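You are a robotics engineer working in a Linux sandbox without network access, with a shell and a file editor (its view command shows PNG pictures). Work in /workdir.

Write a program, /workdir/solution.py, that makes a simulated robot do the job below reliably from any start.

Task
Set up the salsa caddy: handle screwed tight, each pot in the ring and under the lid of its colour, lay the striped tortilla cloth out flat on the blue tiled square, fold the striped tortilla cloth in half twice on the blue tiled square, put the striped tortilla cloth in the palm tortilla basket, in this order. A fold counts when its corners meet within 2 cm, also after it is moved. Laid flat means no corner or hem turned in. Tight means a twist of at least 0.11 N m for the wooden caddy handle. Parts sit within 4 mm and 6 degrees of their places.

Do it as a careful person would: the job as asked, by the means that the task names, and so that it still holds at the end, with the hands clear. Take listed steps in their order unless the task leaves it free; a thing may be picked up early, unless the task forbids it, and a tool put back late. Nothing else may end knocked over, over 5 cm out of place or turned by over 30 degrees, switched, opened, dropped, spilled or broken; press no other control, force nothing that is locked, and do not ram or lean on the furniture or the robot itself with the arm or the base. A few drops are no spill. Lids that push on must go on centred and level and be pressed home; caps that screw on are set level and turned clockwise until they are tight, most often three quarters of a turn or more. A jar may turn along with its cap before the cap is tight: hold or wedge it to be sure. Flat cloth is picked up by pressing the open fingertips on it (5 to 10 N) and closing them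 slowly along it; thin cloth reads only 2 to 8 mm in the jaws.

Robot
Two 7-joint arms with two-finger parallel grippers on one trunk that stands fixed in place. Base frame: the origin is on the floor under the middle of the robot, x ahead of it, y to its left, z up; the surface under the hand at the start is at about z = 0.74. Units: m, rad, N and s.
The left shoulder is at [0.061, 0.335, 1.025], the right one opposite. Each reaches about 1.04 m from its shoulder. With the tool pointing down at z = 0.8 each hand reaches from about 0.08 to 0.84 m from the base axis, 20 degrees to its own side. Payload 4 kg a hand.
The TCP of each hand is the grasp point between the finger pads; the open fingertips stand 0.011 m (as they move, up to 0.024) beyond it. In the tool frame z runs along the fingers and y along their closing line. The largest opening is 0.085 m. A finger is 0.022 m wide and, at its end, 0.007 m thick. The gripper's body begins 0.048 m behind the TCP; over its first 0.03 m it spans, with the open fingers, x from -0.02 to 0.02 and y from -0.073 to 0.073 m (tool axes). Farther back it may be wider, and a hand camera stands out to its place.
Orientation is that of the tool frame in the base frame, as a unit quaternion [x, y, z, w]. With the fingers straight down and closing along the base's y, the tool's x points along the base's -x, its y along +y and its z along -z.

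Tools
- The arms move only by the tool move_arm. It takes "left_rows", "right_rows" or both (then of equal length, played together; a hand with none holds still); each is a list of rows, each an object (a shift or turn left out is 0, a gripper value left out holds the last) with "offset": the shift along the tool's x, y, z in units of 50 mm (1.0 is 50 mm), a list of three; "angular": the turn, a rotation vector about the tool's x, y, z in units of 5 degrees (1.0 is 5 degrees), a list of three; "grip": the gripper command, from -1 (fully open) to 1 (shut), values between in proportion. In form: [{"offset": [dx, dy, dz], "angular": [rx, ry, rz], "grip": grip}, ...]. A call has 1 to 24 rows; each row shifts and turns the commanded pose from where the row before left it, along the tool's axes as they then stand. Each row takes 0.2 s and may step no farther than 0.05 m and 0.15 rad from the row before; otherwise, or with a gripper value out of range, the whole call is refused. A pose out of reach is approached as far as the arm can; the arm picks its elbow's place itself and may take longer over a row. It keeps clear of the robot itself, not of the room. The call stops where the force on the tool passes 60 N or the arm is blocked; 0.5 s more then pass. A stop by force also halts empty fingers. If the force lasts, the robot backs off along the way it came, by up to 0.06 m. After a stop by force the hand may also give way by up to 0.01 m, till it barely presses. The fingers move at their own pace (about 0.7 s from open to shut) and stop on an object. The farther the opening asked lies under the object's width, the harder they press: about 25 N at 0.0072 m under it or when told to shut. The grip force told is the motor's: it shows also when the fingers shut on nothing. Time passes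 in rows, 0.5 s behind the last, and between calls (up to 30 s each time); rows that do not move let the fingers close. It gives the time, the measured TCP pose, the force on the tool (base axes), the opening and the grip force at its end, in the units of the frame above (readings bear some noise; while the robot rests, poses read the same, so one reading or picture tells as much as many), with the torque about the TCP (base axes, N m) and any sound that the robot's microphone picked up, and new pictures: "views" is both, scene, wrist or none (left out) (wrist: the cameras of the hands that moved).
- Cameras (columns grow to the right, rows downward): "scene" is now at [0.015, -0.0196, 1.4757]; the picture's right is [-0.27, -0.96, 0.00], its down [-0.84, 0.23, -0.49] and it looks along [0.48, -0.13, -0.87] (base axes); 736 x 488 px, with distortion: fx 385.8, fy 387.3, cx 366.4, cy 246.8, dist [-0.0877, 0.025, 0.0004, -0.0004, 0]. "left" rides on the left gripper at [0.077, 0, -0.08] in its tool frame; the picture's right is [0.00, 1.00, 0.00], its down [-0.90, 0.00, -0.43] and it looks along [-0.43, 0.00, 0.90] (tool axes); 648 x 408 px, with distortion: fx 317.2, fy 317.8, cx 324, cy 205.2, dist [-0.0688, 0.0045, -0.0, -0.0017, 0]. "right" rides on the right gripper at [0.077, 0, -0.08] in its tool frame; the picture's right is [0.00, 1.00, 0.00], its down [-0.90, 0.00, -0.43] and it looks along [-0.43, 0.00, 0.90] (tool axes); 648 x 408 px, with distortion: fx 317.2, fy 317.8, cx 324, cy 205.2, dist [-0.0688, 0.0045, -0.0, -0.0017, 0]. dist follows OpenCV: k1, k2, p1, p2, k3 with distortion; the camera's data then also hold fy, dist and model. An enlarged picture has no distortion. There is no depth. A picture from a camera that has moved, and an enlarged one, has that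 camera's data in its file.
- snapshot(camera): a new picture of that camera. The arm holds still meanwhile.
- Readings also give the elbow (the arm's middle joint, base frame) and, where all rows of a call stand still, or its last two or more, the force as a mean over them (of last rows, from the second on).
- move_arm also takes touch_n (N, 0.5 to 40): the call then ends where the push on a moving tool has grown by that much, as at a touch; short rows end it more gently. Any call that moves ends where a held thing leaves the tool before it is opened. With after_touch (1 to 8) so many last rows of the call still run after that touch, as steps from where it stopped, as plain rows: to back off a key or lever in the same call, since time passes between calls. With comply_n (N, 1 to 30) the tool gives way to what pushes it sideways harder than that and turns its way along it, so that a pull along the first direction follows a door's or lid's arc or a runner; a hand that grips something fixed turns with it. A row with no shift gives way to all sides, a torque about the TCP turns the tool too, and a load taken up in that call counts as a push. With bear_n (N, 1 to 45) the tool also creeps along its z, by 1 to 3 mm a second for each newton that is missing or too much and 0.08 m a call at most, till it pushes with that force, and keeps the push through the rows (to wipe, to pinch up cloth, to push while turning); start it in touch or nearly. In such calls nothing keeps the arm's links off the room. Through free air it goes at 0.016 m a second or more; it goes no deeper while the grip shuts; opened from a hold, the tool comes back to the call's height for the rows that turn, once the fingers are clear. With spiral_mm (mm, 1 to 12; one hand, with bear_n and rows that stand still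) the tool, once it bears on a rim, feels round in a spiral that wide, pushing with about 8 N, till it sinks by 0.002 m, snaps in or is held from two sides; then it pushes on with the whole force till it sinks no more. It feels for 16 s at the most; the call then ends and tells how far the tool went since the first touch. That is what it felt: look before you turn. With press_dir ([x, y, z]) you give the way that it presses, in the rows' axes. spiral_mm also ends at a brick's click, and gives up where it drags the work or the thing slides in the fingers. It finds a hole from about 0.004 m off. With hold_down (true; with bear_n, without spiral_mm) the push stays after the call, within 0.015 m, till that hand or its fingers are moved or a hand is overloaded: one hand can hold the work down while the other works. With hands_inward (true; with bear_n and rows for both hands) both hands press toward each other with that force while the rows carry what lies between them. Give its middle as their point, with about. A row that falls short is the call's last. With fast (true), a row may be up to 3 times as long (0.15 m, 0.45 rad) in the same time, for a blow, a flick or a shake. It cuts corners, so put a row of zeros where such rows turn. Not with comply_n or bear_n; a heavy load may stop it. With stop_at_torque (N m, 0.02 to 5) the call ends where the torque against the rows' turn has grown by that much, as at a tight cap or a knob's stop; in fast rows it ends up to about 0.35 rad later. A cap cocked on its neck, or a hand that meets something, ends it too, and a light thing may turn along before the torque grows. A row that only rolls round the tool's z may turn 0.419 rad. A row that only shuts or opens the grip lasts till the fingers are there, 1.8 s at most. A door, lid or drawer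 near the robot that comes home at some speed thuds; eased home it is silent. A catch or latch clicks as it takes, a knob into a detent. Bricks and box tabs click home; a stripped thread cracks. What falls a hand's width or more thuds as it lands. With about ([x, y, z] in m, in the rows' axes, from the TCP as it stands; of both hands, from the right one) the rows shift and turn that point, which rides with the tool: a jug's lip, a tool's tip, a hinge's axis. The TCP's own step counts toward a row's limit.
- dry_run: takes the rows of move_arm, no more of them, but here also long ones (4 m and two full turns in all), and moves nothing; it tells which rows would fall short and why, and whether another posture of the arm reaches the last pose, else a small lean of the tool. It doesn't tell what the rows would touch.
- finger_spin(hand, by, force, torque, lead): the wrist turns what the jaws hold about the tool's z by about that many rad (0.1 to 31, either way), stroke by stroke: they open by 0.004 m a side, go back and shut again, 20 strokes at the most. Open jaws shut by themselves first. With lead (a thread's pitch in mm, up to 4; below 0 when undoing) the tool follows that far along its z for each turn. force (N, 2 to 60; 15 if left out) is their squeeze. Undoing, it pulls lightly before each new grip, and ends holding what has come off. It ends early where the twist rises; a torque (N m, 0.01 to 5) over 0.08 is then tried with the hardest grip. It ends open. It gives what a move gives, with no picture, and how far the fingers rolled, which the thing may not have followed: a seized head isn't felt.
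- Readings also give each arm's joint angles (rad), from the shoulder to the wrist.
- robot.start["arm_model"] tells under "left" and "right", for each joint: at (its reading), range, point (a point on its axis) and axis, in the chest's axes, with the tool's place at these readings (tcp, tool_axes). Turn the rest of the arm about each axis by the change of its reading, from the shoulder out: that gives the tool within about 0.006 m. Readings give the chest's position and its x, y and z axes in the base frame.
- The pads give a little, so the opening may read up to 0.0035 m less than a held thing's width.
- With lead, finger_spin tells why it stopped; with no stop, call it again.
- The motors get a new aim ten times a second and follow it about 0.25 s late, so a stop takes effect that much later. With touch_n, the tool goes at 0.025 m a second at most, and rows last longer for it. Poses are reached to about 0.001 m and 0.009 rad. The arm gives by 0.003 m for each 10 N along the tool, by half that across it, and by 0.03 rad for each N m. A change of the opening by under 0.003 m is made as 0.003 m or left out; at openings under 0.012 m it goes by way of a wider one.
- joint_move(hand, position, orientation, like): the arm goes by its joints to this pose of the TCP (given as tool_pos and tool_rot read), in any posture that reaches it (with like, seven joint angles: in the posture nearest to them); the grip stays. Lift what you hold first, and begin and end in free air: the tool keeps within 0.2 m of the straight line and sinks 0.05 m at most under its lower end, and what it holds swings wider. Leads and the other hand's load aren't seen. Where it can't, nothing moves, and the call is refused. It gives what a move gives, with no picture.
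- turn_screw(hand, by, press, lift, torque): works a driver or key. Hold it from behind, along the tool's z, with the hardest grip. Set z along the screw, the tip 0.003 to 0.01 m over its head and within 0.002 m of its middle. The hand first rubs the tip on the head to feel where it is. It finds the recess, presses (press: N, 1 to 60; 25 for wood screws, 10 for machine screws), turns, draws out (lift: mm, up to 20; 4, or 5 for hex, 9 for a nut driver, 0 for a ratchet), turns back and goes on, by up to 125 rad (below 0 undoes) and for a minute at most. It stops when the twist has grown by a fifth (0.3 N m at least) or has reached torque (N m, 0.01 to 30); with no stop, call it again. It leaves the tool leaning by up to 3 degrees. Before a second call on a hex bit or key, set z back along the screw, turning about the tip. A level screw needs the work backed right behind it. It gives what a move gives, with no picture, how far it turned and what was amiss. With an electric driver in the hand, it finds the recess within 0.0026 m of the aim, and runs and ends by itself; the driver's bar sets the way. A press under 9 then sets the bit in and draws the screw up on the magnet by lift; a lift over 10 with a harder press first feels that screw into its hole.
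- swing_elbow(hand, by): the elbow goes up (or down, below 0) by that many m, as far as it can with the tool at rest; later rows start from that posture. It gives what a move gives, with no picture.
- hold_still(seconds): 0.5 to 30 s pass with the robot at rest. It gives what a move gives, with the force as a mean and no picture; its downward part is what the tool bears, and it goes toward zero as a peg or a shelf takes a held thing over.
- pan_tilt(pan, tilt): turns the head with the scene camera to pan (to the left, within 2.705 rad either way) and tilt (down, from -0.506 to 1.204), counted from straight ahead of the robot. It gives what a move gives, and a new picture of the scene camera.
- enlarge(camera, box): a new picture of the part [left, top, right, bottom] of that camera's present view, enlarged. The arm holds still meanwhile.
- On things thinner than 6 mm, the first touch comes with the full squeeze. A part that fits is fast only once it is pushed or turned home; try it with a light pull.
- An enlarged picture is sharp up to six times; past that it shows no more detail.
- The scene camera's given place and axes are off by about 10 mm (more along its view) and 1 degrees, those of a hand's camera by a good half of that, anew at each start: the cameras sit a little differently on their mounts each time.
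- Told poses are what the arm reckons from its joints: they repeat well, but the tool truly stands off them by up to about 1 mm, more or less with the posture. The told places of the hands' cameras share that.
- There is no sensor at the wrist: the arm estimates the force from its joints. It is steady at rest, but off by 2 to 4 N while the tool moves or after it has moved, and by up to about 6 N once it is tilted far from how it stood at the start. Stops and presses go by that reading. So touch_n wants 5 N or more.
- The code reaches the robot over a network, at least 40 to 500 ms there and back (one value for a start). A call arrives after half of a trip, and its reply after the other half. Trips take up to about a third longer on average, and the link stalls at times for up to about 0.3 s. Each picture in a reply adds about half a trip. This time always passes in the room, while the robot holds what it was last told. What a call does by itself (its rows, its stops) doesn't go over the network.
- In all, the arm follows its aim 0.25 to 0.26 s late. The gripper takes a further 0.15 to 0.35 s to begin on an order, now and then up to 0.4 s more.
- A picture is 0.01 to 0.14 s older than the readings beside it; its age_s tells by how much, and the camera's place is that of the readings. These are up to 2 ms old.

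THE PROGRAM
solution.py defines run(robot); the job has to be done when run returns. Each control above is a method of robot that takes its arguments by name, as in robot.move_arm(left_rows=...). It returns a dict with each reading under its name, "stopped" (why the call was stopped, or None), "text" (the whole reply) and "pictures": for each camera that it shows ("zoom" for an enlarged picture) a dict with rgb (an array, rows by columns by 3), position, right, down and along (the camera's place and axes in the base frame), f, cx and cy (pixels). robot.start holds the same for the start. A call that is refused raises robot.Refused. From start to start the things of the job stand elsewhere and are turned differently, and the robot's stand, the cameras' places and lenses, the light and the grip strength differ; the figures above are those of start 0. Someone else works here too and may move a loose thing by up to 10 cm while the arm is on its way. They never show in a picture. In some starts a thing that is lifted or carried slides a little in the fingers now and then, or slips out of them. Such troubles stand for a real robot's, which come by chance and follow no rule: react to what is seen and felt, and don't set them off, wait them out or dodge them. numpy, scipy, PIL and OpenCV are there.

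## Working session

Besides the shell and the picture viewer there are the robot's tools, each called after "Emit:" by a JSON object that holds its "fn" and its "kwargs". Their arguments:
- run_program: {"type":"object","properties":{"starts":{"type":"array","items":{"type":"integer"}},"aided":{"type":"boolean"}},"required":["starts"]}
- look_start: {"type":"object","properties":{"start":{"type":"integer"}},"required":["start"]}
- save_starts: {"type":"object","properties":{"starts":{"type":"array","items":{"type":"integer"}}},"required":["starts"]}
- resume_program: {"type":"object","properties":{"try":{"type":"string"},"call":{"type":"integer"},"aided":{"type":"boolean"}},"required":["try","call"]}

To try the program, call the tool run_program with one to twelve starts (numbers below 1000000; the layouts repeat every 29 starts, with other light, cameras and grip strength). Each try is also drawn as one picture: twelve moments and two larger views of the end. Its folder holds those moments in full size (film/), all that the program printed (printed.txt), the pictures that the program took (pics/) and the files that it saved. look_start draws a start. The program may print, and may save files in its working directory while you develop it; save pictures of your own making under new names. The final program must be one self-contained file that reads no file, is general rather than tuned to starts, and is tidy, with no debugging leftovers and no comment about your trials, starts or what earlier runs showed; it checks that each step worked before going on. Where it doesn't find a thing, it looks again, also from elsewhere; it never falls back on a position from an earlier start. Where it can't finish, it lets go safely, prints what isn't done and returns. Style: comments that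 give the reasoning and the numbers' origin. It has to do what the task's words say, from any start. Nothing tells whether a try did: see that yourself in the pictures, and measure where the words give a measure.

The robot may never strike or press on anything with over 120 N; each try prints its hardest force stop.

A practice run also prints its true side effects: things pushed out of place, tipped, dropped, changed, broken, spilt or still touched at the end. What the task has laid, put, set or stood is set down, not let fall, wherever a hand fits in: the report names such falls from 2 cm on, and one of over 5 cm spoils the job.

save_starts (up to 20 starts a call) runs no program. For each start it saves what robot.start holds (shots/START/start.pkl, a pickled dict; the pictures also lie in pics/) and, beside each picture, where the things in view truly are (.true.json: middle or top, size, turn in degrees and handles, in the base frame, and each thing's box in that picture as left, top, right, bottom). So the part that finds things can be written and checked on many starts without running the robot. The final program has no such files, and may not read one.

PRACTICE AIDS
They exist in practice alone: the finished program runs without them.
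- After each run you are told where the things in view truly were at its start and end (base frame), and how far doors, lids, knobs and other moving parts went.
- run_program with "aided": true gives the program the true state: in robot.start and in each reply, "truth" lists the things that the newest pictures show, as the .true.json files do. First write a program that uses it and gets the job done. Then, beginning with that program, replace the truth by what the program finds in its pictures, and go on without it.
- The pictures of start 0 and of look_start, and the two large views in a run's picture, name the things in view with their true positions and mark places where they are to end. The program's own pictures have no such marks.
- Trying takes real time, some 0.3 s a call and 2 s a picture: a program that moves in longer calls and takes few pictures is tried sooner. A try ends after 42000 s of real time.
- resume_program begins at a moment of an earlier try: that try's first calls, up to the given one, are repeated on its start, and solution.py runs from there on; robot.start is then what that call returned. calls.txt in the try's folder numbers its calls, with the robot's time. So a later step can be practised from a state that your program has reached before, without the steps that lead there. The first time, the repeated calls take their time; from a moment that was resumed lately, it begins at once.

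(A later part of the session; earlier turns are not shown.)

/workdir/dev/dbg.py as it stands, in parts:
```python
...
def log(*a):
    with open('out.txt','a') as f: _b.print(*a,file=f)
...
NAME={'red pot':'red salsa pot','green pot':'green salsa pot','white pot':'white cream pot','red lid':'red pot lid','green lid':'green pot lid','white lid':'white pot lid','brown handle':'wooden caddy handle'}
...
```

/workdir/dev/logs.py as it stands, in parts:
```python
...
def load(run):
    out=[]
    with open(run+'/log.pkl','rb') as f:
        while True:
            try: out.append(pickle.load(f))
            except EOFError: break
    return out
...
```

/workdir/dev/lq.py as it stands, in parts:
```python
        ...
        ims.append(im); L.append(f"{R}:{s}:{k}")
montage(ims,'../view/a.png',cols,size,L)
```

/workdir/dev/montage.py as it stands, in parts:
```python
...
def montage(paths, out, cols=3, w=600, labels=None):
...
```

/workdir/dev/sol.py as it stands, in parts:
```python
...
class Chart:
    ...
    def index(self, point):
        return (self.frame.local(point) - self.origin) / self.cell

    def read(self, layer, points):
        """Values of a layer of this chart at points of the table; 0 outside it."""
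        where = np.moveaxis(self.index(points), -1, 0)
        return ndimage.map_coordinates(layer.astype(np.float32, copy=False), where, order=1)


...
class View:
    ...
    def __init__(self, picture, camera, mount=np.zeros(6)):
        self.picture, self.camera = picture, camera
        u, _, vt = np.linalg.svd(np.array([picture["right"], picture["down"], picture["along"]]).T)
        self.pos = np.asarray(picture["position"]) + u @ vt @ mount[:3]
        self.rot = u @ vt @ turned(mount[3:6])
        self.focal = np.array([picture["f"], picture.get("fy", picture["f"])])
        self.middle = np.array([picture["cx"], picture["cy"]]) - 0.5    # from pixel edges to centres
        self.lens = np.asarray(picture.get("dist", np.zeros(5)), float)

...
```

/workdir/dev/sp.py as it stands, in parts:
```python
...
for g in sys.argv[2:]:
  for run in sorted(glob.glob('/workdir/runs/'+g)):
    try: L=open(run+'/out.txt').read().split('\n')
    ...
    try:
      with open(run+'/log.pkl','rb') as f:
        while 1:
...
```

```bash
cd /workdir/dev; for s in 198 201 202 203; do echo == $s; sed '/CADDY@/q' ../runs/104_start$s/out.txt | grep -v "^  #" | grep -v "NOTE base\|NOTE stands" | cut -c1-210 | head -50; done
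```

```text
== 198
NOTE layout stud [-1.4  0.7] 0.85 | 0.66 | 0.92 H 0.73 loose rl0.98 rp0.97 gl0.86 gp0.66 wl0.97 wp0.87
NOTE seat brown handle (0, 0) 0.0056
PRINT mount_handle: the green pot was not seen
PRINT mount_handle: the green pot was not seen
PRINT mount_handle: the green pot was not seen
PRINT mount_handle: the green pot was not seen
PRINT Not done: handle, red pot, green pot, white pot, red lid, green lid, white lid, cloth
NOTE DONE
NOTE act END 162
== 201
NOTE layout stud [ 0.1 -0.6] 0.88 | 0.73 | 1.00 H 0.69 loose rl0.89 rp1.00 gl0.89 gp0.99 wl0.95 wp1.00
NOTE seat brown handle (0, 0) 0.0059
NOTE layout stud [-0.2 -0.8] 0.93 | 0.71 | 0.81 H 0.92 loose rl1.00 rp1.00 gl0.85 gp0.98 wl1.00 wp1.00
NOTE twist 0.03 0.2
NOTE layout stud [-0.6 -0.4] 0.92 | 0.73 | 0.82 H 0.78 loose rl0.98 rp0.96 gl0.86 gp0.88 wl0.98 wp1.00
NOTE seat green pot (0, 0) -0.0003
NOTE layout stud [-0.3 -0.5] 0.92 | green pot s0.97 t1/0 e[ 0.  -0.7  0.4] | 0.82 H 0.69 loose rl0.98 rp0.99 gl0.87 wl0.96 wp1.00
NOTE seat green lid (0, 0) -0.0006
NOTE layout stud [-0.4 -0.7] 0.90 | green lid s0.97 t2/0 e[ 0.7 -0.4  0.7] | 0.82 H 0.74 loose rl0.98 rp0.99 wl0.99 wp1.00
NOTE seat red pot (0, 0) 0.0001
NOTE layout stud [-0.3 -0.8] red pot s0.98 t1/0 e[-0.4 -0.3  0.1] | green lid s0.98 t2/0 e[ 1.  -0.4  0.3] | 0.82 H 0.71 loose rl1.00 wl1.00 wp1.00
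NOTE seat red lid (0, 0) 0.0005
NOTE layout stud [-0.9 -1.3] red lid s0.95 t1/0 e[ 0.3 -0.6  1.6] | green lid s0.98 t2/0 e[ 0.8 -0.6  0.9] | 0.82 H 0.77 loose wl1.00 wp1.00
NOTE closer white pot s1.00 t19/18 e[-0.6 -1.1  0.7] white pot s0.99 t18/18 e[-0.5 -1.2  0.2]
NOTE seat white pot (0, 0) 0.0001
NOTE layout stud [-0.7 -1.3] red lid s0.93 t1/0 e[ 0.5 -0.5  1.3] | green lid s0.97 t2/0 e[ 0.9 -0.6  0.7] | white pot s0.81 t1/0 e[-0.6 -0.2  0.3] H 0.73 loose wl1.00
NOTE closer white lid s1.00 t11/13 e[ 0.2 -1.4  1.8] white lid s1.00 t10/13 e[ 0.3 -1.3  2.2]
NOTE seat white lid (0, 0) 0.0
NOTE layout stud [-0.7 -1.2] red lid s0.96 t2/0 e[ 0.4 -0.3  1.4] | green lid s0.97 t2/0 e[ 0.9 -0.4  0.8] | white lid s0.67 t5/63 e[-1.9  4.7 -7.3] H 0.70 loose
NOTE act CADDY@588
== 202
NOTE layout stud [-0.3  0.3] 0.75 | 0.70 | 0.84 H 0.76 loose rl1.00 rp0.99 gl0.88 gp0.96 wl0.98 wp0.93
NOTE seat brown handle (0, 0) 0.0049
NOTE layout stud [-0.6 -0.5] 0.71 | 0.58 | 0.73 H 0.61 loose rl1.00 rp1.00 gl0.93 gp0.93 wl0.99 wp1.00
NOTE twist 0.03 0.24
NOTE layout stud [-0.5 -0.5] 0.86 | 0.64 | 0.87 H 0.54 loose rl0.99 rp0.98 gl0.90 gp0.91 wl0.98 wp1.00
NOTE seat green pot (0, 0) -0.0016
NOTE layout stud [-0.3  0.4] 0.86 | green pot s0.85 t1/0 e[-0.6 -0.7 -0.8] | 0.81 H 0.52 loose rl1.00 rp0.98 gl0.89 wl0.99 wp1.00
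NOTE seat green lid (0, 0) -0.0011
NOTE layout stud [-0.3  0.2] 0.78 | green lid s0.78 t2/0 e[ 0.2 -0.3 -0.2] | 0.88 H 0.64 loose rl1.00 rp1.00 wl0.98 wp1.00
NOTE seat red pot (0, 0) -0.0008
NOTE layout stud [-0.1  0.3] red pot s1.00 t1/0 e[-0.5 -0.4 -0.4] | green lid s0.80 t1/0 e[ 0.2 -0.4 -0.2] | 0.87 H 0.65 loose rl1.00 wl0.99 wp1.00
NOTE seat red lid (0, 0) 0.0007
NOTE layout stud [-0.2  0.3] red lid s0.99 t2/0 e[-0.2 -0.5  0.5] | green lid s0.79 t1/0 e[ 0.2 -0.2 -0.3] | 0.82 H 0.54 loose wl0.94 wp1.00
NOTE closer white pot s1.00 t16/16 e[ 0.4 -0.1 -0.2] white pot s1.00 t16/16 e[ 0.2 -0.1 -0.9]
NOTE seat white pot (0, 0) -0.0006
NOTE layout stud [-0.   0.2] red lid s0.99 t1/0 e[-0.2 -0.7  0.4] | green lid s0.80 t2/0 e[ 0.1 -0.4 -0.4] | white pot s0.91 t0/0 e[ 0.3 -0.2 -0.4] H 0.61 loose wl0.98
NOTE seat white lid (0, 0) 0.0
NOTE layout stud [-0.7  0.2] red lid s0.99 t1/0 e[-0.2 -0.8  0.6] | green lid s0.80 t2/0 e[ 0.1 -0.3 -0.3] | white lid s0.82 t13/13 e[ 0.2 -0.3  0.5] H 0.58 loose wl0.82
PRINT place: the white lid is not seen in its place
NOTE layout stud [-0.8  0.5] red lid s0.99 t1/0 e[-0.4 -0.5  0.2] | green lid s0.78 t2/0 e[-0.  -0.  -0.5] | white lid s0.88 t11/13 e[ 0.2 -0.6  1. ] H 0.50 loose wl0.88
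NOTE closer white lid s0.88 t11/13 e[ 0.2 -0.6  1. ] white lid s0.89 t14/13 e[ 0.2 -0.2  0.4]
NOTE seat white lid (0, 0) 0.0
NOTE layout stud [-0.7  0.6] red lid s0.98 t1/0 e[-0.2 -0.5  0.3] | green lid s0.77 t2/0 e[ 0.   0.1 -0.3] | white lid s0.69 t20/18 e[ 0.2 -0.2  0.4] H 0.52 loose
NOTE act CADDY@735
== 203
NOTE layout stud [-0.4 -0.3] 0.70 | 0.73 | 0.91 H 0.81 loose rl0.91 rp0.89 gl0.80 gp0.94 wl1.00 wp0.84
NOTE seat brown handle (0, 0) 0.0052
NOTE layout stud [-0.1  0.4] 0.62 | 0.78 | 0.73 H 0.85 loose rl1.00 rp0.86 gl0.82 gp0.95 wl1.00 wp0.88
NOTE twist 0.03 0.2
NOTE layout stud [0.3 0.3] 0.64 | 0.74 | 0.82 H 0.88 loose rl0.92 rp0.90 gl0.90 gp0.98 wl1.00 wp0.87
NOTE seat white pot (0, 0) -0.0002
NOTE layout stud [0.7 0.5] 0.54 | 0.74 | white pot s0.85 t1/0 e[1.  0.2 0.1] H 0.83 loose rl1.00 rp0.89 gl0.78 gp0.94 wl1.00
NOTE seat white lid (0, 0) 0.0004
NOTE layout stud [0.4 0.6] 0.66 | 0.80 | white lid s0.92 t0/0 e[0.7 0.1 1.6] H 0.89 loose rl1.00 rp0.89 gl0.83 gp0.96
NOTE seat red pot (0, 0) -0.0015
NOTE layout stud [0.4 0.6] red pot s0.87 t1/0 e[ 0.4 -0.2 -0.7] | 0.77 | white lid s0.96 t1/0 e[ 0.6 -0.   1.2] H 0.83 loose rl0.98 gl0.84 gp0.96
NOTE seat red lid (0, 0) 0.0012
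NOTE layout stud [0.3 0.4] red lid s0.77 t2/0 e[ 0.2 -0.   0.4] | 0.74 | white lid s0.93 t1/0 e[ 0.5 -0.1  1.1] H 0.87 loose gl0.84 gp0.93
PRINT place: stopped in row 9 (right hand): the held thing left the tool; the commanded pose is now the measured one
NOTE layout stud [0.2 0.2] red pot s0.69 t4/0 e[ 1.  -1.   3.4] | 0.68 | white lid s0.94 t1/0 e[ 0.8 -0.1  1.3] H 0.88 loose rl0.50 gl0.92 gp0.80
NOTE closer green pot s0.80 t22/23 e[ 1.2 -0.5 -0.5] green pot s0.87 t22/23 e[ 1.2 -0.3 -0. ]
NOTE seat green pot (0, 0) 0.0002
NOTE layout stud [0.3 0.5] red pot s0.70 t3/0 e[ 0.8 -0.6  4. ] | green pot s0.84 t1/0 e[ 1.   0.1 -0.6] | white lid s0.90 t0/0 e[0.5 0.3 2. ] H 0.76 loose rl0.57 gl0.86
NOTE seat green lid (0, 0) -0.0013
NOTE layout stud [1.1 0.6] red pot s0.72 t4/0 e[ 1.1 -0.8  3.6] | green lid s0.80 t2/0 e[ 0.7 -0.7 -0.3] | white lid s0.93 t1/0 e[0.9 0.1 1.2] H 0.86 loose rl0.56
NOTE act CADDY@637
```

```bash
cd /workdir/dev; sed -n 1,237p src/30_parts.py
```

```text
# ---------------------------------------------------------------- seeing the caddy's parts

COLOURS = ("red", "green", "white")
RIM = 0.029                 # pots, lids and rings all have a rim of this radius, to 1 mm
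BASE_RADIUS = 0.098
PLATE = 0.018               # thickness of the stone base
# The circles (radius, height over the foot) that outline each part, measured in pictures. Of pots
# and rings only the top edge counts: their glazed walls mirror the table and have no clear outline.
PROFILE = {"pot": [(0.0286, 0.042)],
           "lid": [(0.0293, 0.008), (0.0293, 0.006), (0.007, 0.03)],
           "ring": [(0.0297, 0.012)],
           "handle": [(0.014, 0.0), (0.014, 0.112), (0.011, 0.12), (0.005, 0.124)]}
SEAT = {"ring": PLATE, "pot": PLATE, "lid": PLATE + 0.036}      # each foot's height; a lid's plug is 6 mm deep
RING_CIRCLE = 0.0643        # from the stud to the middle of each ring
BOARD = 0.008               # thickness of the prep board
UPRIGHT = (0.01, 0.01, 30, 1, 1)        # trust in a guess whose height and tilt are known


def tint(rgb, colour):
    """How strongly each pixel has a part's colour: 0.25 to 0.8 on the part, 0 on the table."""
    red, green, blue = np.moveaxis(rgb, -1, 0)
    if colour == "red":
        strength = red - np.maximum(green, blue) - np.abs(green - blue)
    elif colour == "green":
        strength = 2 * (green - np.maximum(0.85 * red, 1.2 * blue))
    elif colour == "white":
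        strength = rgb.min(axis=-1) - 0.7 * np.ptp(rgb, axis=-1) - 0.15
    elif colour == "grey":
        strength = 0.6 - 1.5 * np.ptp(rgb, axis=-1) / (rgb.max(axis=-1) + 0.05)
    else:       # brown: redder than the table, however dark, but yellower or darker than the red glaze
        redder = np.clip((0.75 * red - green) / (red + 0.1) * 6, 0, 0.7)
        strength = redder * np.clip((0.25 - tint(rgb, "red")) * 8, 0, 1) * (blue < green + 0.25 * (red - green))
    return np.maximum(strength, 0)


class Part:
    """A turned part: the middle of its foot and its axis. `support` is the share of its outline
    that the pictures bore out."""

    def __init__(self, kind, colour, foot, axis=UP, support=0.0):
        self.kind, self.colour, self.support = kind, colour, support
        self.foot, self.axis = np.array(foot, float), np.array(axis, float)

    def __str__(self):
        return f"{self.colour} {self.kind}"

    @property
    def tilt(self):
        return np.linalg.norm(swing(UP, self.axis))

    def at(self, height):
        return self.foot + height * self.axis

    def points(self):
        circle = OUTWARD @ turned(swing(UP, self.axis))[:, :2].T
        return np.concatenate([self.at(height) + radius * circle for radius, height in PROFILE[self.kind]])

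    def layer(self, view):
        """A picture in which this part is bright against what lies round it."""
        layer = tint(view.rgb, self.colour)
        if self.kind == "pot" and self.colour != "white":
            # Red salsa may reach the brim of either pot, and highlights on the brim have no colour.
            layer = np.maximum(layer, tint(view.rgb, "red")) + view.rgb[..., COLOURS.index(self.colour)] / 2
        return layer


OUTWARD = toward(np.arange(60) * 2 * np.pi / 60).T


def edges_near(view, layer, points, reach):
    """For each outward direction in the picture: which of the points lies farthest that way,
    the pixel within `reach` of it where the layer falls most steeply, and that pixel's weight
    (NaN where it can't be seen)."""
    pixels = view.project(points)
    farthest = np.argmax(pixels @ OUTWARD.T, axis=0)
    steps = np.arange(-reach - 1.5, reach + 1.6, 0.25)
    probes = pixels[farthest, None] + steps[:, None] * OUTWARD[:, None]
    fall = -ndimage.gaussian_filter1d(view.at_pixels(probes, layer), 3.5, axis=1, order=1, mode="nearest")
    best = (np.arange(len(OUTWARD)), np.argmax(fall * np.exp(-0.5 * (steps / reach) ** 4), axis=1))
    weight = np.where(view.shows(probes).all(axis=1), np.clip(fall[best] / 0.015, 0, 1), np.nan)
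    return farthest, probes[best], weight


def fit_part(views, guess, reaches=(0.007, 0.004, 0.003, 0.002), trust=(0.01, 0.01, 0.01, 0.002, 0.002)):
    """Fit a part's place and tilt to its outline in the views, searching ever closer. `trust`
    weighs the guess's x, y, z and two tilts against one point of the outline."""
    views = [view for view in views if view.shows(view.project(guess.points())).mean() > 0.4]
    if not views:
        return Part(guess.kind, guess.colour, guess.foot, guess.axis)
    layers = [guess.layer(view) for view in views]
    scales = [np.linalg.norm(guess.foot - view.pos) / view.focal[0] for view in views]      # m a pixel

    def part_of(x):
        return Part(guess.kind, guess.colour, x[:3], unit([x[3], x[4], 1]))

    def misfit(x):
        points = part_of(x).points()
        return np.concatenate([np.sum((view.project(points[farthest]) - found) * OUTWARD, axis=1) * scale
                               for view, scale, (farthest, found, _) in zip(views, scales, edges)])

    def robust_misfit(x):
        capped = np.tanh(misfit(x) * 3 / reach) * reach / 3
        return np.concatenate([np.nan_to_num(weight) * capped, (x - start) * trust])

    start = x = np.concatenate([guess.foot, guess.axis[:2] / guess.axis[2]])
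    for reach in reaches:
        edges = [edges_near(view, layer, part_of(x).points(), reach / scale)
                 for view, layer, scale in zip(views, layers, scales)]
        weight = np.concatenate([edge[2] for edge in edges])
        x = least_squares(robust_misfit, x, x_scale=[1, 1, 1, 30, 30], ftol=1e-3, method="lm").x
    part = part_of(x)
    part.support = np.nansum(weight * (np.abs(misfit(x)) < 0.001)) / max(np.isfinite(weight).sum(), 40)
    return part


def sweep(views, chart, colour, heights):
    """For each height, the mean over the views of a colour's strength on the chart."""
    layers = [tint(view.rgb, colour) for view in views]
    for height in heights:
        drawn = [view.draw(chart, height, layer) for view, layer in zip(views, layers)]
        count = sum(seen.astype(np.float32) for _, seen in drawn)
        yield sum(layer * seen for layer, seen in drawn) / np.maximum(count, 1.5)


def find_rims(views, chart, colour):
    """Centres of the rims of one colour on a chart, the clearest first. A rim stands still from
    view to view, and so stays sharp in their mean, only in the plane of its own height."""
    reach = int(RIM / chart.cell) + 4
    radius = np.hypot(*np.mgrid[-reach:reach + 1, -reach:reach + 1]) * chart.cell
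    inner, outer = np.abs(radius - RIM + 0.002) < 0.002, np.abs(radius - RIM - 0.0035) < 0.0025
    kernel = np.float32(inner / inner.sum() - outer / outer.sum())
    heights = np.arange(0.008, 0.07, 0.008)
    scores = [cv2.filter2D(np.minimum(mean, 0.6), -1, kernel) for mean in sweep(views, chart, colour, heights)]
    level, score = np.argmax(scores, axis=0), np.max(scores, axis=0)
    rims = []
    while len(rims) < 4 and score.max() > 0.1:      # true rims score 0.14 to 0.55
        peak = np.unravel_index(np.argmax(score), score.shape)
        rims.append(above(chart.xy[peak], heights[level[peak]]))
        score[np.linalg.norm(chart.xy - chart.xy[peak], axis=-1) < 1.7 * RIM] = 0
    return rims


def fit_leaning(views, kind, colour, rim):
    """The pot or lid that has this rim. It may lean on the board's edge, so leaning guesses are
    tried too unless the level one fits well."""
    best = None
    for lean in [(0, 0), *0.3 * OUTWARD[::10]]:
        axis = unit([*lean, 1])
        part = fit_part(views, Part(kind, colour, rim - PROFILE[kind][0][1] * axis, axis))
        best = part if best is None or part.support > best.support else best
        if best.support > 0.8:
            break
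    return best


def find_handle(views, chart):
    """The upright handle: the one place that is brown at every height, from every side."""
    score = np.mean(list(sweep(views, chart, "brown", (0.03, 0.06, 0.09, 0.12))), axis=0)
    score = cv2.GaussianBlur(score, (0, 0), 0.004 / chart.cell)
    place = chart.xy[np.unravel_index(np.argmax(score), score.shape)]
    fits = (fit_part(views, Part("handle", "brown", above(place, height)), (0.012, 0.007, 0.004, 0.003, 0.002),
                     (0.01, 0.01, 0.01, 1, 1)) for height in (BOARD, PLATE + 0.004))
    return max(fits, key=lambda handle: handle.support)


def askew(part):
    """Whether a clearly seen pot or lid on the base misses the task's 4 mm and 6 degrees."""
    return part.support > 0.85 and (abs(part.foot[2] - TABLE - SEAT[part.kind]) > 0.004 or part.tilt > np.radians(6))


def evened(rings, colour):
    """The rings' places, with that of one colour reckoned from the other two."""
    first, second = (ring for other, ring in rings.items() if other != colour)
    normal = np.cross(unit(second - first), UP)
    return {**rings, colour: (first + second) / 2 + 1.5 * RING_CIRCLE * normal * np.sign(normal @ (rings[colour] - first))}


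class Layout:
    """Where the caddy's parts are, from a set of views. By colour, `tops` holds the topmost part at
    each ring and `rings` the middle of its floor; `loose` holds the other parts by (kind, colour).
    A lid on a pot has nearly the pot's outline, so `lidded` tells on which one was set."""

    def __init__(self, views, chart, lidded):
        rims = {colour: find_rims(views, chart, colour) for colour in COLOURS}
        # The base is where three rims, one of each colour, lie evenly round a middle.
        three = min(itertools.product(*rims.values()), key=unevenness, default=None)
        if three is None or unevenness(three) > 0.025:
            raise Trouble("the base's three rings were not seen")
        self.tops, self.loose = {}, {}
        for colour, on_base in zip(COLOURS, three):
            for rim in rims[colour]:
                if rim is not on_base:
                    part = fit_leaning(views, "pot" if rim[2] > TABLE + 0.03 else "lid", colour, rim)
                    # Salsa up to the brim of another pot looks like a red rim too.
                    filling = colour == "red" and any(dist(rim, other) < 0.01 for other in rims["green"] + rims["white"])
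                    if part.support > 0.45 and not (filling and part.support < 0.8):
                        self.loose.setdefault((part.kind, colour), part)
            kind = "ring" if on_base[2] < TABLE + 0.045 else "pot"      # their rims: 0.03 and 0.06 m high
            if kind == "pot" and colour in lidded and ("lid", colour) not in self.loose:
                kind = "lid"
            for later in list(SEAT)[list(SEAT).index(kind) + 1:]:
                if (later, colour) not in self.loose:
                    raise Trouble(f"the {colour} {later} was not seen")
            self.tops[colour] = (fit_part(views, Part(kind, colour, above(on_base, PLATE)), trust=UPRIGHT)
                                 if kind == "ring" else fit_leaning(views, kind, colour, on_base))
        self.handle = find_handle(views, chart)
        self.rings = {colour: above(top.at(PROFILE[top.kind][0][1]), PLATE) for colour, top in self.tops.items()}
        # A part that sits askew or off centre hides its ring: it is the one without which the
        # rings lie best round the handle.
        colour = max(COLOURS, key=lambda colour: askew(self.tops[colour])
                     - dist(sum(evened(self.rings, colour).values()) / 3, self.handle.foot))
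        top = self.tops[colour]
        if top.kind != "ring" and (askew(top) or unevenness(self.rings.values()) > 0.006):
            self.rings = evened(self.rings, colour)
            if top.support > 0.7:
                self.loose[top.kind, colour] = top
        self.stud = sum(self.rings.values()) / 3
        self.handle_on = dist(self.handle.foot, self.stud) < 0.008
        if not self.handle_on and self.handle.support < 0.3:
            raise Trouble("the handle was not seen standing")

    def obstacles(self, but):
        """(place, radius, height of the top) of the base and all pots and lids but one."""
        things = [(self.stud, BASE_RADIUS, PLATE + 0.014)]
        things += [(self.rings[colour], RIM, PLATE + 0.042) for colour, top in self.tops.items() if top.kind == "lid"]
        for part in [*self.tops.values(), *self.loose.values()]:
            if part is not but:
                top = part.points()[:, 2].max() - TABLE
                things.append((part.at(0.03), RIM if top > 0.04 else RIM / 2, top))    # a low lid: its knob
        return things


def unevenness(three):
    """How far three points are from lying as the base's rings do."""
    return max(abs(dist(a, b) - np.sqrt(3) * RING_CIRCLE) for a, b in itertools.combinations(three, 2))
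```

```bash
cd /workdir/dev; grep -n "PRINT place" -B14 -A3 ../runs/104_start203/out.txt | sed 's/ q7=[^ ]* e=\[[^]]*\]//g; s/Mz=[^ ]* //g' | cut -c1-220; ls ../runs/104_start203/pics | head -100 | tr '\n' ' '; ls ../runs/104_start198/pics | wc -l; cat montage.py; cat y3.py full.py pe.py z7.py
```

```text
216-  #193 move_arm t=468.6 real=660  r[4] p=[0.4796, -0.2805, 0.9739] F=[-1.4, 0.3, -2.1] o=0.0852 g=0.1  
217-  #194 snapshot right
218-NOTE layout stud [0.3 0.4] red lid s0.77 t2/0 e[ 0.2 -0.   0.4] | 0.74 | white lid s0.93 t1/0 e[ 0.5 -0.1  1.1] H 0.87 loose gl0.84 gp0.93
219-  #195 joint_move t=477.7 real=673 {'hand': 'right'} r[0] p=[0.46, -0.3997, 1.0494] F=[0.5, 1.8, -2.0] o=0.0852 g=0.1  
220-  #196 move_arm t=483.1 real=679  r[23] p=[0.3655, -0.4399, 0.8309] F=[-2.1, 2.0, -0.1] o=0.0852 g=0.2  
221-  #197 snapshot right
222-NOTE stands green pot s0.93 t2/0 e[ 0.4 -0.2 -1.6] 0.9167 0.0006
223-  #198 move_arm t=484.9 real=681  r[4] p=[0.3662, -0.4385, 0.8063] F=[-0.4, 0.6, 0.7] o=0.0724 g=0.0  
224-  #199 move_arm t=486.3 real=683 {'touch_n': 8} r[4] p=[0.3658, -0.4395, 0.7862] F=[1.4, 0.8, -0.1] o=0.0724 g=0.0  
225-  #200 move_arm t=489.1 real=687  r[4] p=[0.3666, -0.4393, 0.7864] F=[1.5, 1.7, -0.2] o=0.056 g=34.4  
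226-  #201 move_arm t=490.5 real=691  r[4] p=[0.3653, -0.4387, 0.8072] F=[1.2, 2.1, -1.6] o=0.056 g=34.7  
227-  #202 move_arm t=492.9 real=711  r[17] p=[0.4285, -0.467, 0.8259] F=[0.4, 1.0, -0.5] o=0.0004 g=1.7 stopped in row 9 (right hand): the held thing left the tool; the commanded pose is now the measured one 
228-  #203 move_arm t=494.6 real=734  r[1] p=[0.4281, -0.4673, 0.8256] F=[1.5, 1.6, -0.3] o=0.072 g=0.2  
229-  #204 move_arm t=496.4 real=736  r[6] p=[0.4282, -0.4671, 0.9415] F=[0.5, 1.9, -2.0] o=0.072 g=0.1  
230:PRINT place: stopped in row 9 (right hand): the held thing left the tool; the commanded pose is now the measured one
231-  #205 move_arm t=500.9 real=741  r[20] p=[0.2812, -0.2197, 0.9739] F=[2.0, 0.2, -0.6] o=0.0852 g=0.0  
232-  #206 snapshot right
233-  #207 move_arm t=502.7 real=744  r[5] p=[0.2601, -0.4201, 0.9717] F=[0.5, 2.7, 0.7] o=0.0852 g=0.0  
000_left.json 000_left.png 000_right.json 000_right.png 000_scene.json 000_scene.png 005_scene.json 005_scene.png 006_scene.json 006_scene.png 007_zoom.json 007_zoom.png 009_left.json 009_left.png 012_left.json 012_left.png 014_left.json 014_left.png 016_left.json 016_left.png 019_left.json 019_left.png 023_right.json 023_right.png 025_right.json 025_right.png 028_right.json 028_right.png 030_right.json 030_right.png 033_right.json 033_right.png 037_right.json 037_right.png 039_right.json 039_right.png 041_right.json 041_right.png 044_right.json 044_right.png 046_right.json 046_right.png 048_right.json 048_right.png 052_right.json 052_right.png 061_right.json 061_right.png 069_right.json 069_right.png 071_right.json 071_right.png 073_right.json 073_right.png 076_right.json 076_right.png 078_right.json 078_right.png 080_right.json 080_right.png 084_right.json 084_right.png 099_right.json 099_right.png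 101_right.json 101_right.png 103_right.json 103_right.png 105_right.json 105_right.png 107_right.json 107_right.png 109_right.json 109_right.png 113_right.json 113_right.png 121_right.json 121_right.png 127_right.json 127_right.png 129_right.json 129_right.png 132_right.json 132_right.png 134_right.json 134_right.png 136_right.json 136_right.png 138_right.json 138_right.png 142_right.json 142_right.png 151_right.json 151_right.png 157_right.json 157_right.png 159_right.json 159_right.png 161_right.json 161_right.png 160
import sys, cv2, numpy as np
def montage(paths, out, cols=3, w=600, labels=None):
    ims=[]
    for i,p in enumerate(paths):
        im=cv2.imread(p) if isinstance(p,str) else p
        if im.ndim==2: im=cv2.cvtColor(im,cv2.COLOR_GRAY2BGR)
        s=w/im.shape[1]
        im=cv2.resize(im,None,fx=s,fy=s,interpolation=cv2.INTER_AREA if s<1 else cv2.INTER_CUBIC)
        lab=labels[i] if labels else (p[-34:] if isinstance(p,str) else str(i))
        cv2.putText(im,lab,(5,16),cv2.FONT_HERSHEY_SIMPLEX,0.5,(0,0,0),3)
        cv2.putText(im,lab,(5,16),cv2.FONT_HERSHEY_SIMPLEX,0.5,(0,255,255),1)
        ims.append(im)
    h=max(i.shape[0] for i in ims)
    rows=(len(ims)+cols-1)//cols
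    M=np.zeros((rows*h,cols*w,3),np.uint8)
    for i,im in enumerate(ims):
        r,c=divmod(i,cols)
        M[r*h:r*h+im.shape[0],c*w:c*w+im.shape[1]]=im[:,:w]
    cv2.imwrite(out,M)
if __name__=='__main__':
    montage(sys.argv[4:],sys.argv[1],int(sys.argv[2]),int(sys.argv[3]))
def run(robot):
    rig=Rig(robot)
    try:
        square=persist(find_workplace,rig); keep('cal',(square.centre,square.yaw,rig.mounts,TRUTH)); log('NOTE square',(square.centre-TRUTH['blue tiled square']['top'][:2])*1e3,square.yaw)
        caddy=Caddy(rig,square)
        persist(caddy.mount_handle)
        for colour in persist(caddy.order):
            for kind in ('pot','lid'): persist(caddy.place,kind,colour,tries=3)
    except Exception: log(_tb.format_exc())
    for n in ['stone caddy base',*NAME.values()]: log('END',n,TRUTH[n]['centre'],TRUTH[n]['tilt'],TRUTH[n]['foot_top_z'])
_run=run; _fw=find_workplace
def find_workplace(rig):
    sq=_fw(rig); keep('cal',(sq.centre,sq.yaw,rig.mounts,TRUTH)); return sq
_cj=ClothJob.__init__
def _dcj(self,*a):
    log('NOTE act CADDY@%d'%self_clock(a[0]))
    for n in ['stone caddy base',*NAME.values()]:
        if n in TRUTH: log('CEND',n,TRUTH[n]['centre'],TRUTH[n]['tilt'],TRUTH[n]['foot_top_z'])
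    _cj(self,*a)
def self_clock(rig): return rig.state['clock']
ClothJob.__init__=_dcj
class Enough(Exception): pass
_lk=ClothJob.look; LIMIT=90
def _dlk(self):
    if _k[0]>=LIMIT: raise Enough()
    return _lk(self)
ClothJob.look=_dlk; ROUNDS=30
def run(robot):
    try: _run(robot); log('NOTE DONE')
    except Exception: log(_tb.format_exc())
    if TRUTH: o=own(); log('NOTE act END %.0f'%(1e3*np.linalg.norm(o[:,None]-o,axis=2).max()))
PEEK=True; REAL=6000
def run(robot):
    rig=Rig(robot)
    try:
        sq=persist(find_workplace,rig); keep('cal',(sq.centre,sq.yaw,rig.mounts,TRUTH))
        c=ClothJob(rig,sq,np.array(TRUTH['stone caddy base']['centre'][:2]))
        c.do(); log('NOTE DONE')
    except Exception: log(_tb.format_exc())
    o=own(); log('END',TRUTH['striped tortilla cloth'],np.linalg.norm(o[:,None]-o,axis=2).max())
```

```bash
cd /workdir/dev; ls ../runs/104_start203 | grep -v look; for f in $(grep -l "NOTE layout" ../runs/*/out.txt); do r=$(echo $f | cut -d/ -f3); p=$(grep "^PRINT \(place\|mount\|order\)" $f | cut -c7-62 | sort | uniq -c | tr '\n' ';' | sed 's/  */ /g'); w=$(grep "NOTE closer white pot" $f | head -1 | awk '{print $6}'); l=$(grep "NOTE layout" $f | tail -1 | grep -o "white lid s[^ ]* t[^ ]*"); echo "$r $w $l $p"; done | sed 's/_start/:/; s/white lid//' | awk -F: '$1>=50' | cut -c1-200
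```

```text
cal.pkl
calls.txt
film
film.png
log.pkl
out.txt
pics
printed.txt
solution.py
050:66    3 place: a pose was out of reach;
050:73   s0.85 t2/0  1 place: stopped in row 7 (right hand): the held thing lef; 1 place: the white lid is no longer where it was seen;
050:82   s0.85 t2/0  1 place: the green pot did not go into its seat; 2 place: the green pot is no longer where it was seen;
050:85 t18/18  s0.72 t2/0 
050:86 t15/16  s0.63 t3/127 
054:86 t12/13  s0.79 t2/0 
066:100   s0.87 t1/0 
066:106   s0.91 t1/0 
066:108   s1.00 t2/0 
066:110   s0.90 t1/0 
066:87   s0.92 t2/0 
066:88   s1.00 t2/0 
066:90 t5/0  s0.90 t1/0  1 place: the green lid is not seen in its place; 1 place: the white pot is not seen in its place;
066:91   s0.85 t2/0 
066:93   s0.97 t2/0 
066:97   s1.00 t2/0  1 place: stopped in row 6 (right hand): the held thing lef;
066:98   s0.82 t2/0 
066:99   s0.97 t2/0  1 place: the red lid is no longer where it was seen; 1 place: the white lid did not go into its seat;
079:174   s0.99 t2/0 
079:175   s1.00 t1/0  1 place: stopped in row 6 (right hand): the held thing lef; 1 place: the white lid did not go into its seat; 1 place: the white lid is no longer where it was seen;
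079:176   s0.92 t2/0 
079:177    4 mount_handle: the handle was not seen standing;
079:178   s0.92 t1/0 
079:179   s0.83 t1/0 
079:180   s0.90 t2/0  1 place: the red lid did not go into its seat;
079:181   s0.92 t1/0 
079:182   s0.96 t1/0 
079:183   s0.86 t2/0  1 place: the white lid did not go into its seat;
079:184   s0.99 t2/0 
079:185   s0.79 t1/0 
093:186   s1.00 t2/0 
093:187   s0.88 t2/0 
093:188    3 mount_handle: the brown handle is no longer where it was; 1 mount_handle: the handle does not stand on the stud;
093:189   s0.86 t2/0  1 place: stopped in row 2 (right hand): the held thing lef; 1 place: the red lid did not go into its seat; 1 place: the white pot did not go into its seat;
093:190    4 place: the fingers met something on the way to the green;
093:191   s0.95 t1/0  1 mount_handle: the handle does not stand on the stud; 1 place: stopped in row 11 (right hand): the held thing le;
093:192   s0.87 t2/0 
093:193   s0.91 t1/0 
093:194   s0.92 t2/0  1 place: the red lid is not seen in its place;
093:195   s1.00 t1/0  1 place: the white lid is not seen in its place;
093:196   s0.94 t1/0 
093:197   s0.92 t1/0 
104:198    4 mount_handle: the green pot was not seen;
104:199   s0.97 t2/0 
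104:200   s0.91 t1/0 
104:201 t19/18  s0.67 t5/63 
104:202 t16/16  s0.69 t20/18  1 place: the white lid is not seen in its place;
104:203   s0.93 t1/0  1 place: stopped in row 9 (right hand): the held thing lef;
104:204   s1.00 t2/0  1 place: the green lid is no longer where it was seen;
104:205   s0.89 t1/0 
104:206   s0.85 t1/0  1 mount_handle: the red lid was not seen; 1 place: the white lid did not go into its seat;
104:207   s0.91 t1/0 
104:217   s0.91 t1/0  1 place: the red lid did not go into its seat; 1 place: the white lid did not go into its seat;
104:219   s0.91 t1/0 
```

```bash
cd /workdir/dev; cat > cz.py <<'E'
"""cz.py run:start NAME n,n,..: crops of pictures round a thing"""
import sys,glob,json,pickle,cv2,numpy as np
from montage import montage
ims=[];L=[]
args=sys.argv[1:]
while args:
    r,name,ns=args[:3]; args=args[3:]
    run=glob.glob('/workdir/runs/'+r.replace(':','_start'))[0]
    D={};T={}
    with open(run+'/log.pkl','rb') as f:
        try:
            while 1:
                n,nm,x=pickle.load(f)
                for t in x.get('truth') or []: T[t['name']]=t
                D[n]=dict(T)
        except EOFError: pass
    for n in map(int,ns.split(',')):
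        p=glob.glob(f'{run}/pics/{n+2:03d}_right.png')+glob.glob(f'{run}/pics/{n+1:03d}_right.png')+glob.glob(f'{run}/pics/{n:03d}_right.png')
        p=p[0]; j=json.load(open(p[:-3]+'json')); j=j.get('camera',j) if isinstance(j.get('camera'),dict) else j
        t=[v for k,v in D[n].items() if name.replace('_',' ') in k][0]
        d=np.array(t['centre'])+[0,0,.01]-j['position']; z=d@j['along']; u=j['cx']+j['f']*(d@j['right'])/z; v=j['cy']+j['f']*(d@j['down'])/z
        h=.055*j['f']/z
        im=cv2.imread(p); M=np.array([[200/h,0,200-u*200/h],[0,200/h,200-v*200/h]])
        ims.append(cv2.warpAffine(im,M,(400,400),flags=cv2.INTER_CUBIC)); L.append(f"{r} {n} t{t['tilt']}")
montage(ims,'../view/a.png',5,320,L)
E
for s in 201 202; do grep -n "NOTE closer white pot" -A75 ../runs/104_start$s/out.txt | sed 's/ q7=[^ ]* e=\[[^]]*\]//g; s/Mz=[^ ]* //g; s/real=[0-9]*//' | grep -v "o=0.085" | cut -c1-150 | head -48; done; cat ../runs/104_start201/pics/084_right.json ../runs/104_start201/pics/037_right.json | head -c 600
```

```text
219:NOTE closer white pot s1.00 t19/18 e[-0.6 -1.1  0.7] white pot s0.99 t18/18 e[-0.5 -1.2  0.2]
221-  #196 snapshot right
222-NOTE stands white pot s1.00 t18/18 e[-0.5 -1.2  0.2] 1.0 0.0001
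223-  #197 move_arm t=469.8   r[4] p=[0.5782, -0.2772, 0.8025] F=[-1.1, -1.7, -1.0] o=0.0724 g=0.1  
224-  #198 move_arm t=471.2  {'touch_n': 8} r[4] p=[0.5729, -0.2773, 0.7844] F=[-2.0, 2.5, 0.1] o=0.0724 g=0.1  
225-  #199 move_arm t=473.5   r[4] p=[0.5729, -0.2771, 0.7846] F=[-1.8, 2.7, 0.2] o=0.0569 g=35.7  
226-  #200 move_arm t=477.9   r[19] p=[0.5602, -0.2771, 0.807] F=[-1.6, -0.5, -0.7] o=0.0569 g=35.3  
227-  #201 move_arm t=483.4   r[24] p=[0.5391, -0.2779, 0.8208] F=[0.1, 1.1, -3.2] o=0.0569 g=35.0  
228-  #202 move_arm t=488.8   r[24] p=[0.5421, -0.2777, 0.8218] F=[-0.6, 1.3, -3.4] o=0.0569 g=35.6  
229-  #203 move_arm t=493.2   r[19] p=[0.5605, -0.2783, 0.8267] F=[1.6, 0.2, -2.7] o=0.0569 g=35.0  
230-  #204 move_arm t=498.8   r[24] p=[0.5651, -0.0504, 0.8283] F=[1.1, 2.5, -0.5] o=0.0569 g=35.3  
231-  #205 move_arm t=502.6   r[16] p=[0.7055, -0.0567, 0.8278] F=[-1.0, 0.7, -1.2] o=0.0569 g=35.4  
232-  #206 snapshot right
233-NOTE base 20 20
234-  #207 move_arm t=504.0  {'touch_n': 8} r[3] p=[0.7054, -0.0567, 0.8166] F=[1.1, 2.2, -2.0] o=0.0569 g=35.2  
235-  #208 move_arm t=506.5  {'touch_n': 6} r[9] p=[0.7056, -0.0568, 0.7985] F=[0.4, -0.5, 0.2] o=0.0569 g=34.9 stopped in row 9 (right hand): the for
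236-NOTE seat white pot (0, 0) 0.0001
237-  #209 move_arm t=507.9   r[1] p=[0.7057, -0.0568, 0.7985] F=[0.8, -0.2, 0.2] o=0.072 g=0.0  
238-  #210 move_arm t=510.3   r[7] p=[0.7062, -0.0566, 0.9405] F=[1.1, 1.1, 0.4] o=0.072 g=0.1  
240-  #212 snapshot right
242-  #214 snapshot right
244-  #216 snapshot right
246-  #218 snapshot right
248-  #220 snapshot right
250-  #222 snapshot right
251-NOTE layout stud [-0.7 -1.3] red lid s0.93 t1/0 e[ 0.5 -0.5  1.3] | green lid s0.97 t2/0 e[ 0.9 -0.6  0.7] | white pot s0.81 t1/0 e[-0.6 -0.2  0.3
254-  #225 snapshot right
256-  #227 snapshot right
258-  #229 snapshot right
259-NOTE closer white lid s1.00 t11/13 e[ 0.2 -1.4  1.8] white lid s1.00 t10/13 e[ 0.3 -1.3  2.2]
261-  #231 snapshot right
262-NOTE stands white lid s1.00 t10/13 e[ 0.3 -1.3  2.2] 1.0 0.001
263-  #232 move_arm t=544.9   r[4] p=[0.4255, -0.0494, 0.8049] F=[-1.2, -0.5, -1.0] o=0.0364 g=0.1  
264-  #233 move_arm t=546.3  {'touch_n': 8} r[4] p=[0.4249, -0.053, 0.7859] F=[-1.1, 0.1, -0.2] o=0.0364 g=0.0  
265-  #234 move_arm t=548.7   r[4] p=[0.4251, -0.053, 0.7859] F=[-1.6, 0.0, -0.8] o=0.0176 g=35.5  
266-  #235 move_arm t=551.7   r[12] p=[0.4237, -0.0601, 0.8067] F=[-0.4, 1.4, -1.3] o=0.0176 g=35.9  
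267-  #236 move_arm t=557.3   r[24] p=[0.6659, 0.0043, 0.8549] F=[1.4, 1.4, -1.2] o=0.0176 g=36.2  
268-  #237 move_arm t=559.9   r[10] p=[0.7055, -0.0576, 0.855] F=[-0.9, 0.2, 0.1] o=0.0176 g=35.9  
269-  #238 snapshot right
270-NOTE base 23 23
271-  #239 move_arm t=560.9  {'touch_n': 8} r[1] p=[0.7057, -0.057, 0.852] F=[-1.0, 0.4, 0.3] o=0.0176 g=35.9  
272-  #240 move_arm t=563.5   r[10] p=[0.7058, -0.0578, 0.8368] F=[1.0, 1.2, 3.1] o=0.0176 g=35.8  
273-NOTE seat white lid (0, 0) 0.0
274-  #241 move_arm t=564.9   r[1] p=[0.7056, -0.0579, 0.8355] F=[1.2, 1.2, 0.7] o=0.0367 g=0.0  
275-  #242 move_arm t=567.4   r[6] p=[0.7055, -0.059, 0.9417] F=[1.7, -1.3, -0.8] o=0.0367 g=0.1  
277-  #244 snapshot right
279-  #246 snapshot right
281-  #248 snapshot right
221:NOTE closer white pot s1.00 t16/16 e[ 0.4 -0.1 -0.2] white pot s1.00 t16/16 e[ 0.2 -0.1 -0.9]
223-  #198 snapshot right
224-NOTE stands white pot s1.00 t16/16 e[ 0.2 -0.1 -0.9] 0.9667 0.0014
225-  #199 move_arm t=527.6   r[4] p=[0.3894, -0.5008, 0.8025] F=[0.4, 1.3, 1.0] o=0.0725 g=0.1  
226-  #200 move_arm t=529.4  {'touch_n': 8} r[5] p=[0.3888, -0.494, 0.7839] F=[0.9, 0.4, 2.1] o=0.0725 g=0.0  
227-  #201 move_arm t=531.9   r[4] p=[0.3886, -0.4941, 0.784] F=[1.0, 0.5, 2.0] o=0.0568 g=26.5  
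228-  #202 move_arm t=536.1   r[17] p=[0.3902, -0.4834, 0.8054] F=[0.4, 0.7, -2.3] o=0.0568 g=26.5  
229-  #203 move_arm t=541.7   r[24] p=[0.3879, -0.4626, 0.8195] F=[-1.2, 2.0, -3.0] o=0.0568 g=26.5  
230-  #204 move_arm t=547.3   r[24] p=[0.3889, -0.4645, 0.8198] F=[0.1, 1.4, -3.3] o=0.0568 g=26.3  
231-  #205 move_arm t=551.9   r[19] p=[0.3891, -0.4833, 0.8253] F=[1.2, 0.7, -0.5] o=0.0568 g=26.4  
232-  #206 move_arm t=557.5   r[24] p=[0.5687, -0.3675, 0.826] F=[1.3, 0.7, -0.6] o=0.0568 g=26.4  
233-  #207 move_arm t=559.9   r[8] p=[0.6032, -0.3258, 0.8265] F=[-0.6, 0.2, -1.0] o=0.0568 g=26.1  
234-  #208 snapshot right
235-NOTE base 17 19
236-  #209 move_arm t=561.6  {'touch_n': 8} r[2] p=[0.6029, -0.3251, 0.8167] F=[1.4, 0.8, -0.4] o=0.0568 g=26.2  
237-  #210 move_arm t=564.3  {'touch_n': 6} r[9] p=[0.6028, -0.3248, 0.798] F=[0.7, 0.9, 1.3] o=0.0568 g=26.6 stopped in row 9 (right hand): the force
238-NOTE seat white pot (0, 0) -0.0006
239-  #211 move_arm t=565.6   r[1] p=[0.6028, -0.3248, 0.798] F=[0.6, 0.6, 0.9] o=0.0725 g=0.1  
240-  #212 move_arm t=568.0   r[7] p=[0.6026, -0.325, 0.9402] F=[0.5, 1.1, 0.0] o=0.0725 g=0.0  
241-  #213 move_arm t=569.0   r[1] p=[0.6022, -0.325, 0.9798] F=[0.4, 0.1, -0.1] o=0.0725 g=0.1  
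242-  #214 joint_move t=575.6  {'hand': 'right'} r[0] p=[0.4602, -0.4004, 1.0505] F=[1.4, 0.6, -0.7] o=0.0725 g=0.1  
244-  #216 snapshot right
246-  #218 snapshot right
248-  #220 snapshot right
250-  #222 snapshot right
252-  #224 snapshot right
254-  #226 snapshot right
255-NOTE layout stud [-0.   0.2] red lid s0.99 t1/0 e[-0.2 -0.7  0.4] | green lid s0.80 t2/0 e[ 0.1 -0.4 -0.4] | white pot s0.91 t0/0 e[ 0.3 -0.2 -0.4
257-  #228 snapshot right
258-NOTE stands white lid s0.98 t2/0 e[ 0.1 -0.9  1. ] 0.9833 0.0002
259-  #229 move_arm t=603.8   r[4] p=[0.3727, -0.0946, 0.8005] F=[0.7, 1.1, -0.3] o=0.0361 g=0.1  
260-  #230 move_arm t=605.4  {'touch_n': 8} r[4] p=[0.3729, -0.0926, 0.781] F=[0.7, 1.6, 0.5] o=0.0361 g=0.1  
261-  #231 move_arm t=607.4   r[4] p=[0.3728, -0.0926, 0.7811] F=[0.5, 1.8, 0.5] o=0.0177 g=27.0  
262-  #232 move_arm t=609.0   r[4] p=[0.3715, -0.0913, 0.8012] F=[0.7, 1.1, -1.6] o=0.0177 g=26.4  
263-  #233 move_arm t=614.6   r[24] p=[0.4866, -0.3341, 0.8369] F=[1.1, 1.4, -0.5] o=0.0177 g=27.3  
264-  #234 move_arm t=618.2   r[14] p=[0.6042, -0.3241, 0.8545] F=[0.1, 0.5, -0.6] o=0.0177 g=26.7  
265-  #235 snapshot right
266-NOTE base 23 23
267-  #236 move_arm t=619.7  {'touch_n': 8} r[1] p=[0.603, -0.3247, 0.8522] F=[1.1, 2.0, -0.5] o=0.0177 g=26.8  
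268-  #237 move_arm t=622.7   r[11] p=[0.6029, -0.3249, 0.8362] F=[1.0, 1.8, -0.3] o=0.0177 g=26.7  
269-NOTE seat white lid (0, 0) 0.0
270-  #238 move_arm t=624.1   r[1] p=[0.6028, -0.325, 0.836] F=[1.1, 1.6, -0.7] o=0.0361 g=0.1  
271-  #239 move_arm t=626.1   r[6] p=[0.6033, -0.3248, 0.9402] F=[0.5, 0.3, -0.2] o=0.0361 g=0.1  
272-  #240 move_arm t=630.3   r[17] p=[0.3816, -0.0694, 0.9747] F=[0.9, 0.8, -0.3] o=0.0849 g=0.0  
273-  #241 snapshot right
274-  #242 move_arm t=632.7   r[5] p=[0.3593, -0.2707, 0.9724] F=[0.9, 1.3, -0.2] o=0.0849 g=0.1  
275-  #243 snapshot right
276-  #244 move_arm t=635.2   r[5] p=[0.3808, -0.4705, 0.974] F=[1.3, 2.3, 0.9] o=0.0849 g=0.2  
{"position": [0.4842, 0.0301, 1.0685], "right": [-0.0015, -1.0, 0.0037], "down": [-0.9804, 0.0022, 0.1966], "along": [-0.1966, -0.0033, -0.9804], "f": 317.2, "cx": 324.0, "cy": 205.2, "fy": 317.8, "dist": [-0.0688, 0.0045, -0.0, -0.0017, 0], "model": "radial", "age_s": 0.038}cat: ../runs/104_start201/pics/084_right.json: No such file or directory
```

```bash
cd /workdir/dev; ls ../runs/104_start201/pics | grep "right.png" | sed -n '52,75p' | tr '\n' ' '; grep "snapshot right" ../runs/104_start201/out.txt | sed -n '51,74p' | tr -d '\n' | sed 's/snapshot right//g'; head -12 ../runs/104_start201/calls.txt | cut -c1-100
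```

```text
192_right.png 199_right.png 206_right.png 208_right.png 210_right.png 212_right.png 214_right.png 216_right.png 218_right.png 220_right.png 223_right.png 225_right.png 236_right.png 242_right.png 244_right.png 246_right.png 249_right.png 251_right.png 253_right.png 256_right.png 258_right.png 260_right.png 262_right.png 270_right.png   #165   #172   #178   #180   #182   #184   #186   #188   #190   #192   #194   #196   #206   #212   #214   #216   #218   #220   #222   #225   #227   #229   #231   #238 1 8.0 s joint_move
2 15.3 s joint_move
3 16.6 s pan_tilt
4 18.0 s pan_tilt
5 18.2 s enlarge
6 21.5 s move_arm
7 21.6 s snapshot
8 24.9 s move_arm
9 24.9 s snapshot
10 26.4 s move_arm
11 26.5 s snapshot
12 28.0 s move_arm
```

```bash
cd /workdir/dev; python3 - <<'E'
s=open('cz.py').read()
a=s.index("        p=glob.glob(f'{run}/pics/{n+2"); b=s.index("j=json.load")
s=s[:a]+"        S=[int(l.split()[0][1:]) for l in open(run+'/out.txt') if 'snapshot right' in l]; P=sorted(glob.glob(run+'/pics/*_right.png'),key=lambda p:int(p.split('/')[-1].split('_')[0]))[1:]\n        p=P[S.index(n)]; "+s[b:]
open('cz.py','w').write(s)
E
grep "snapshot right" ../runs/104_start198/out.txt | sed -n '6,32p' | tr -d '\n' | sed 's/snapshot right//g'; python3 cz.py 104:201 white_cream 190,196,220,222,252,254 104:202 white_cream 192,198,222,224,226,247,249,251 104:198 green_salsa 35
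```

```text
  #29   #31   #33   #35   #37   #39   #41   #48   #54   #56   #58   #60   #62   #64   #67   #69   #71   #73   #75   #77   #79   #81   #84   #86   #88   #90   #92 
```

```bash
cd /workdir/dev; python3 cz.py 104:201 white_cream 190,196,220,222,254 104:202 white_cream 192,198,222,224,249 104:198 green_salsa 29,31,33,35,37,39,54,56,58,62
```

```text
(no output)
```

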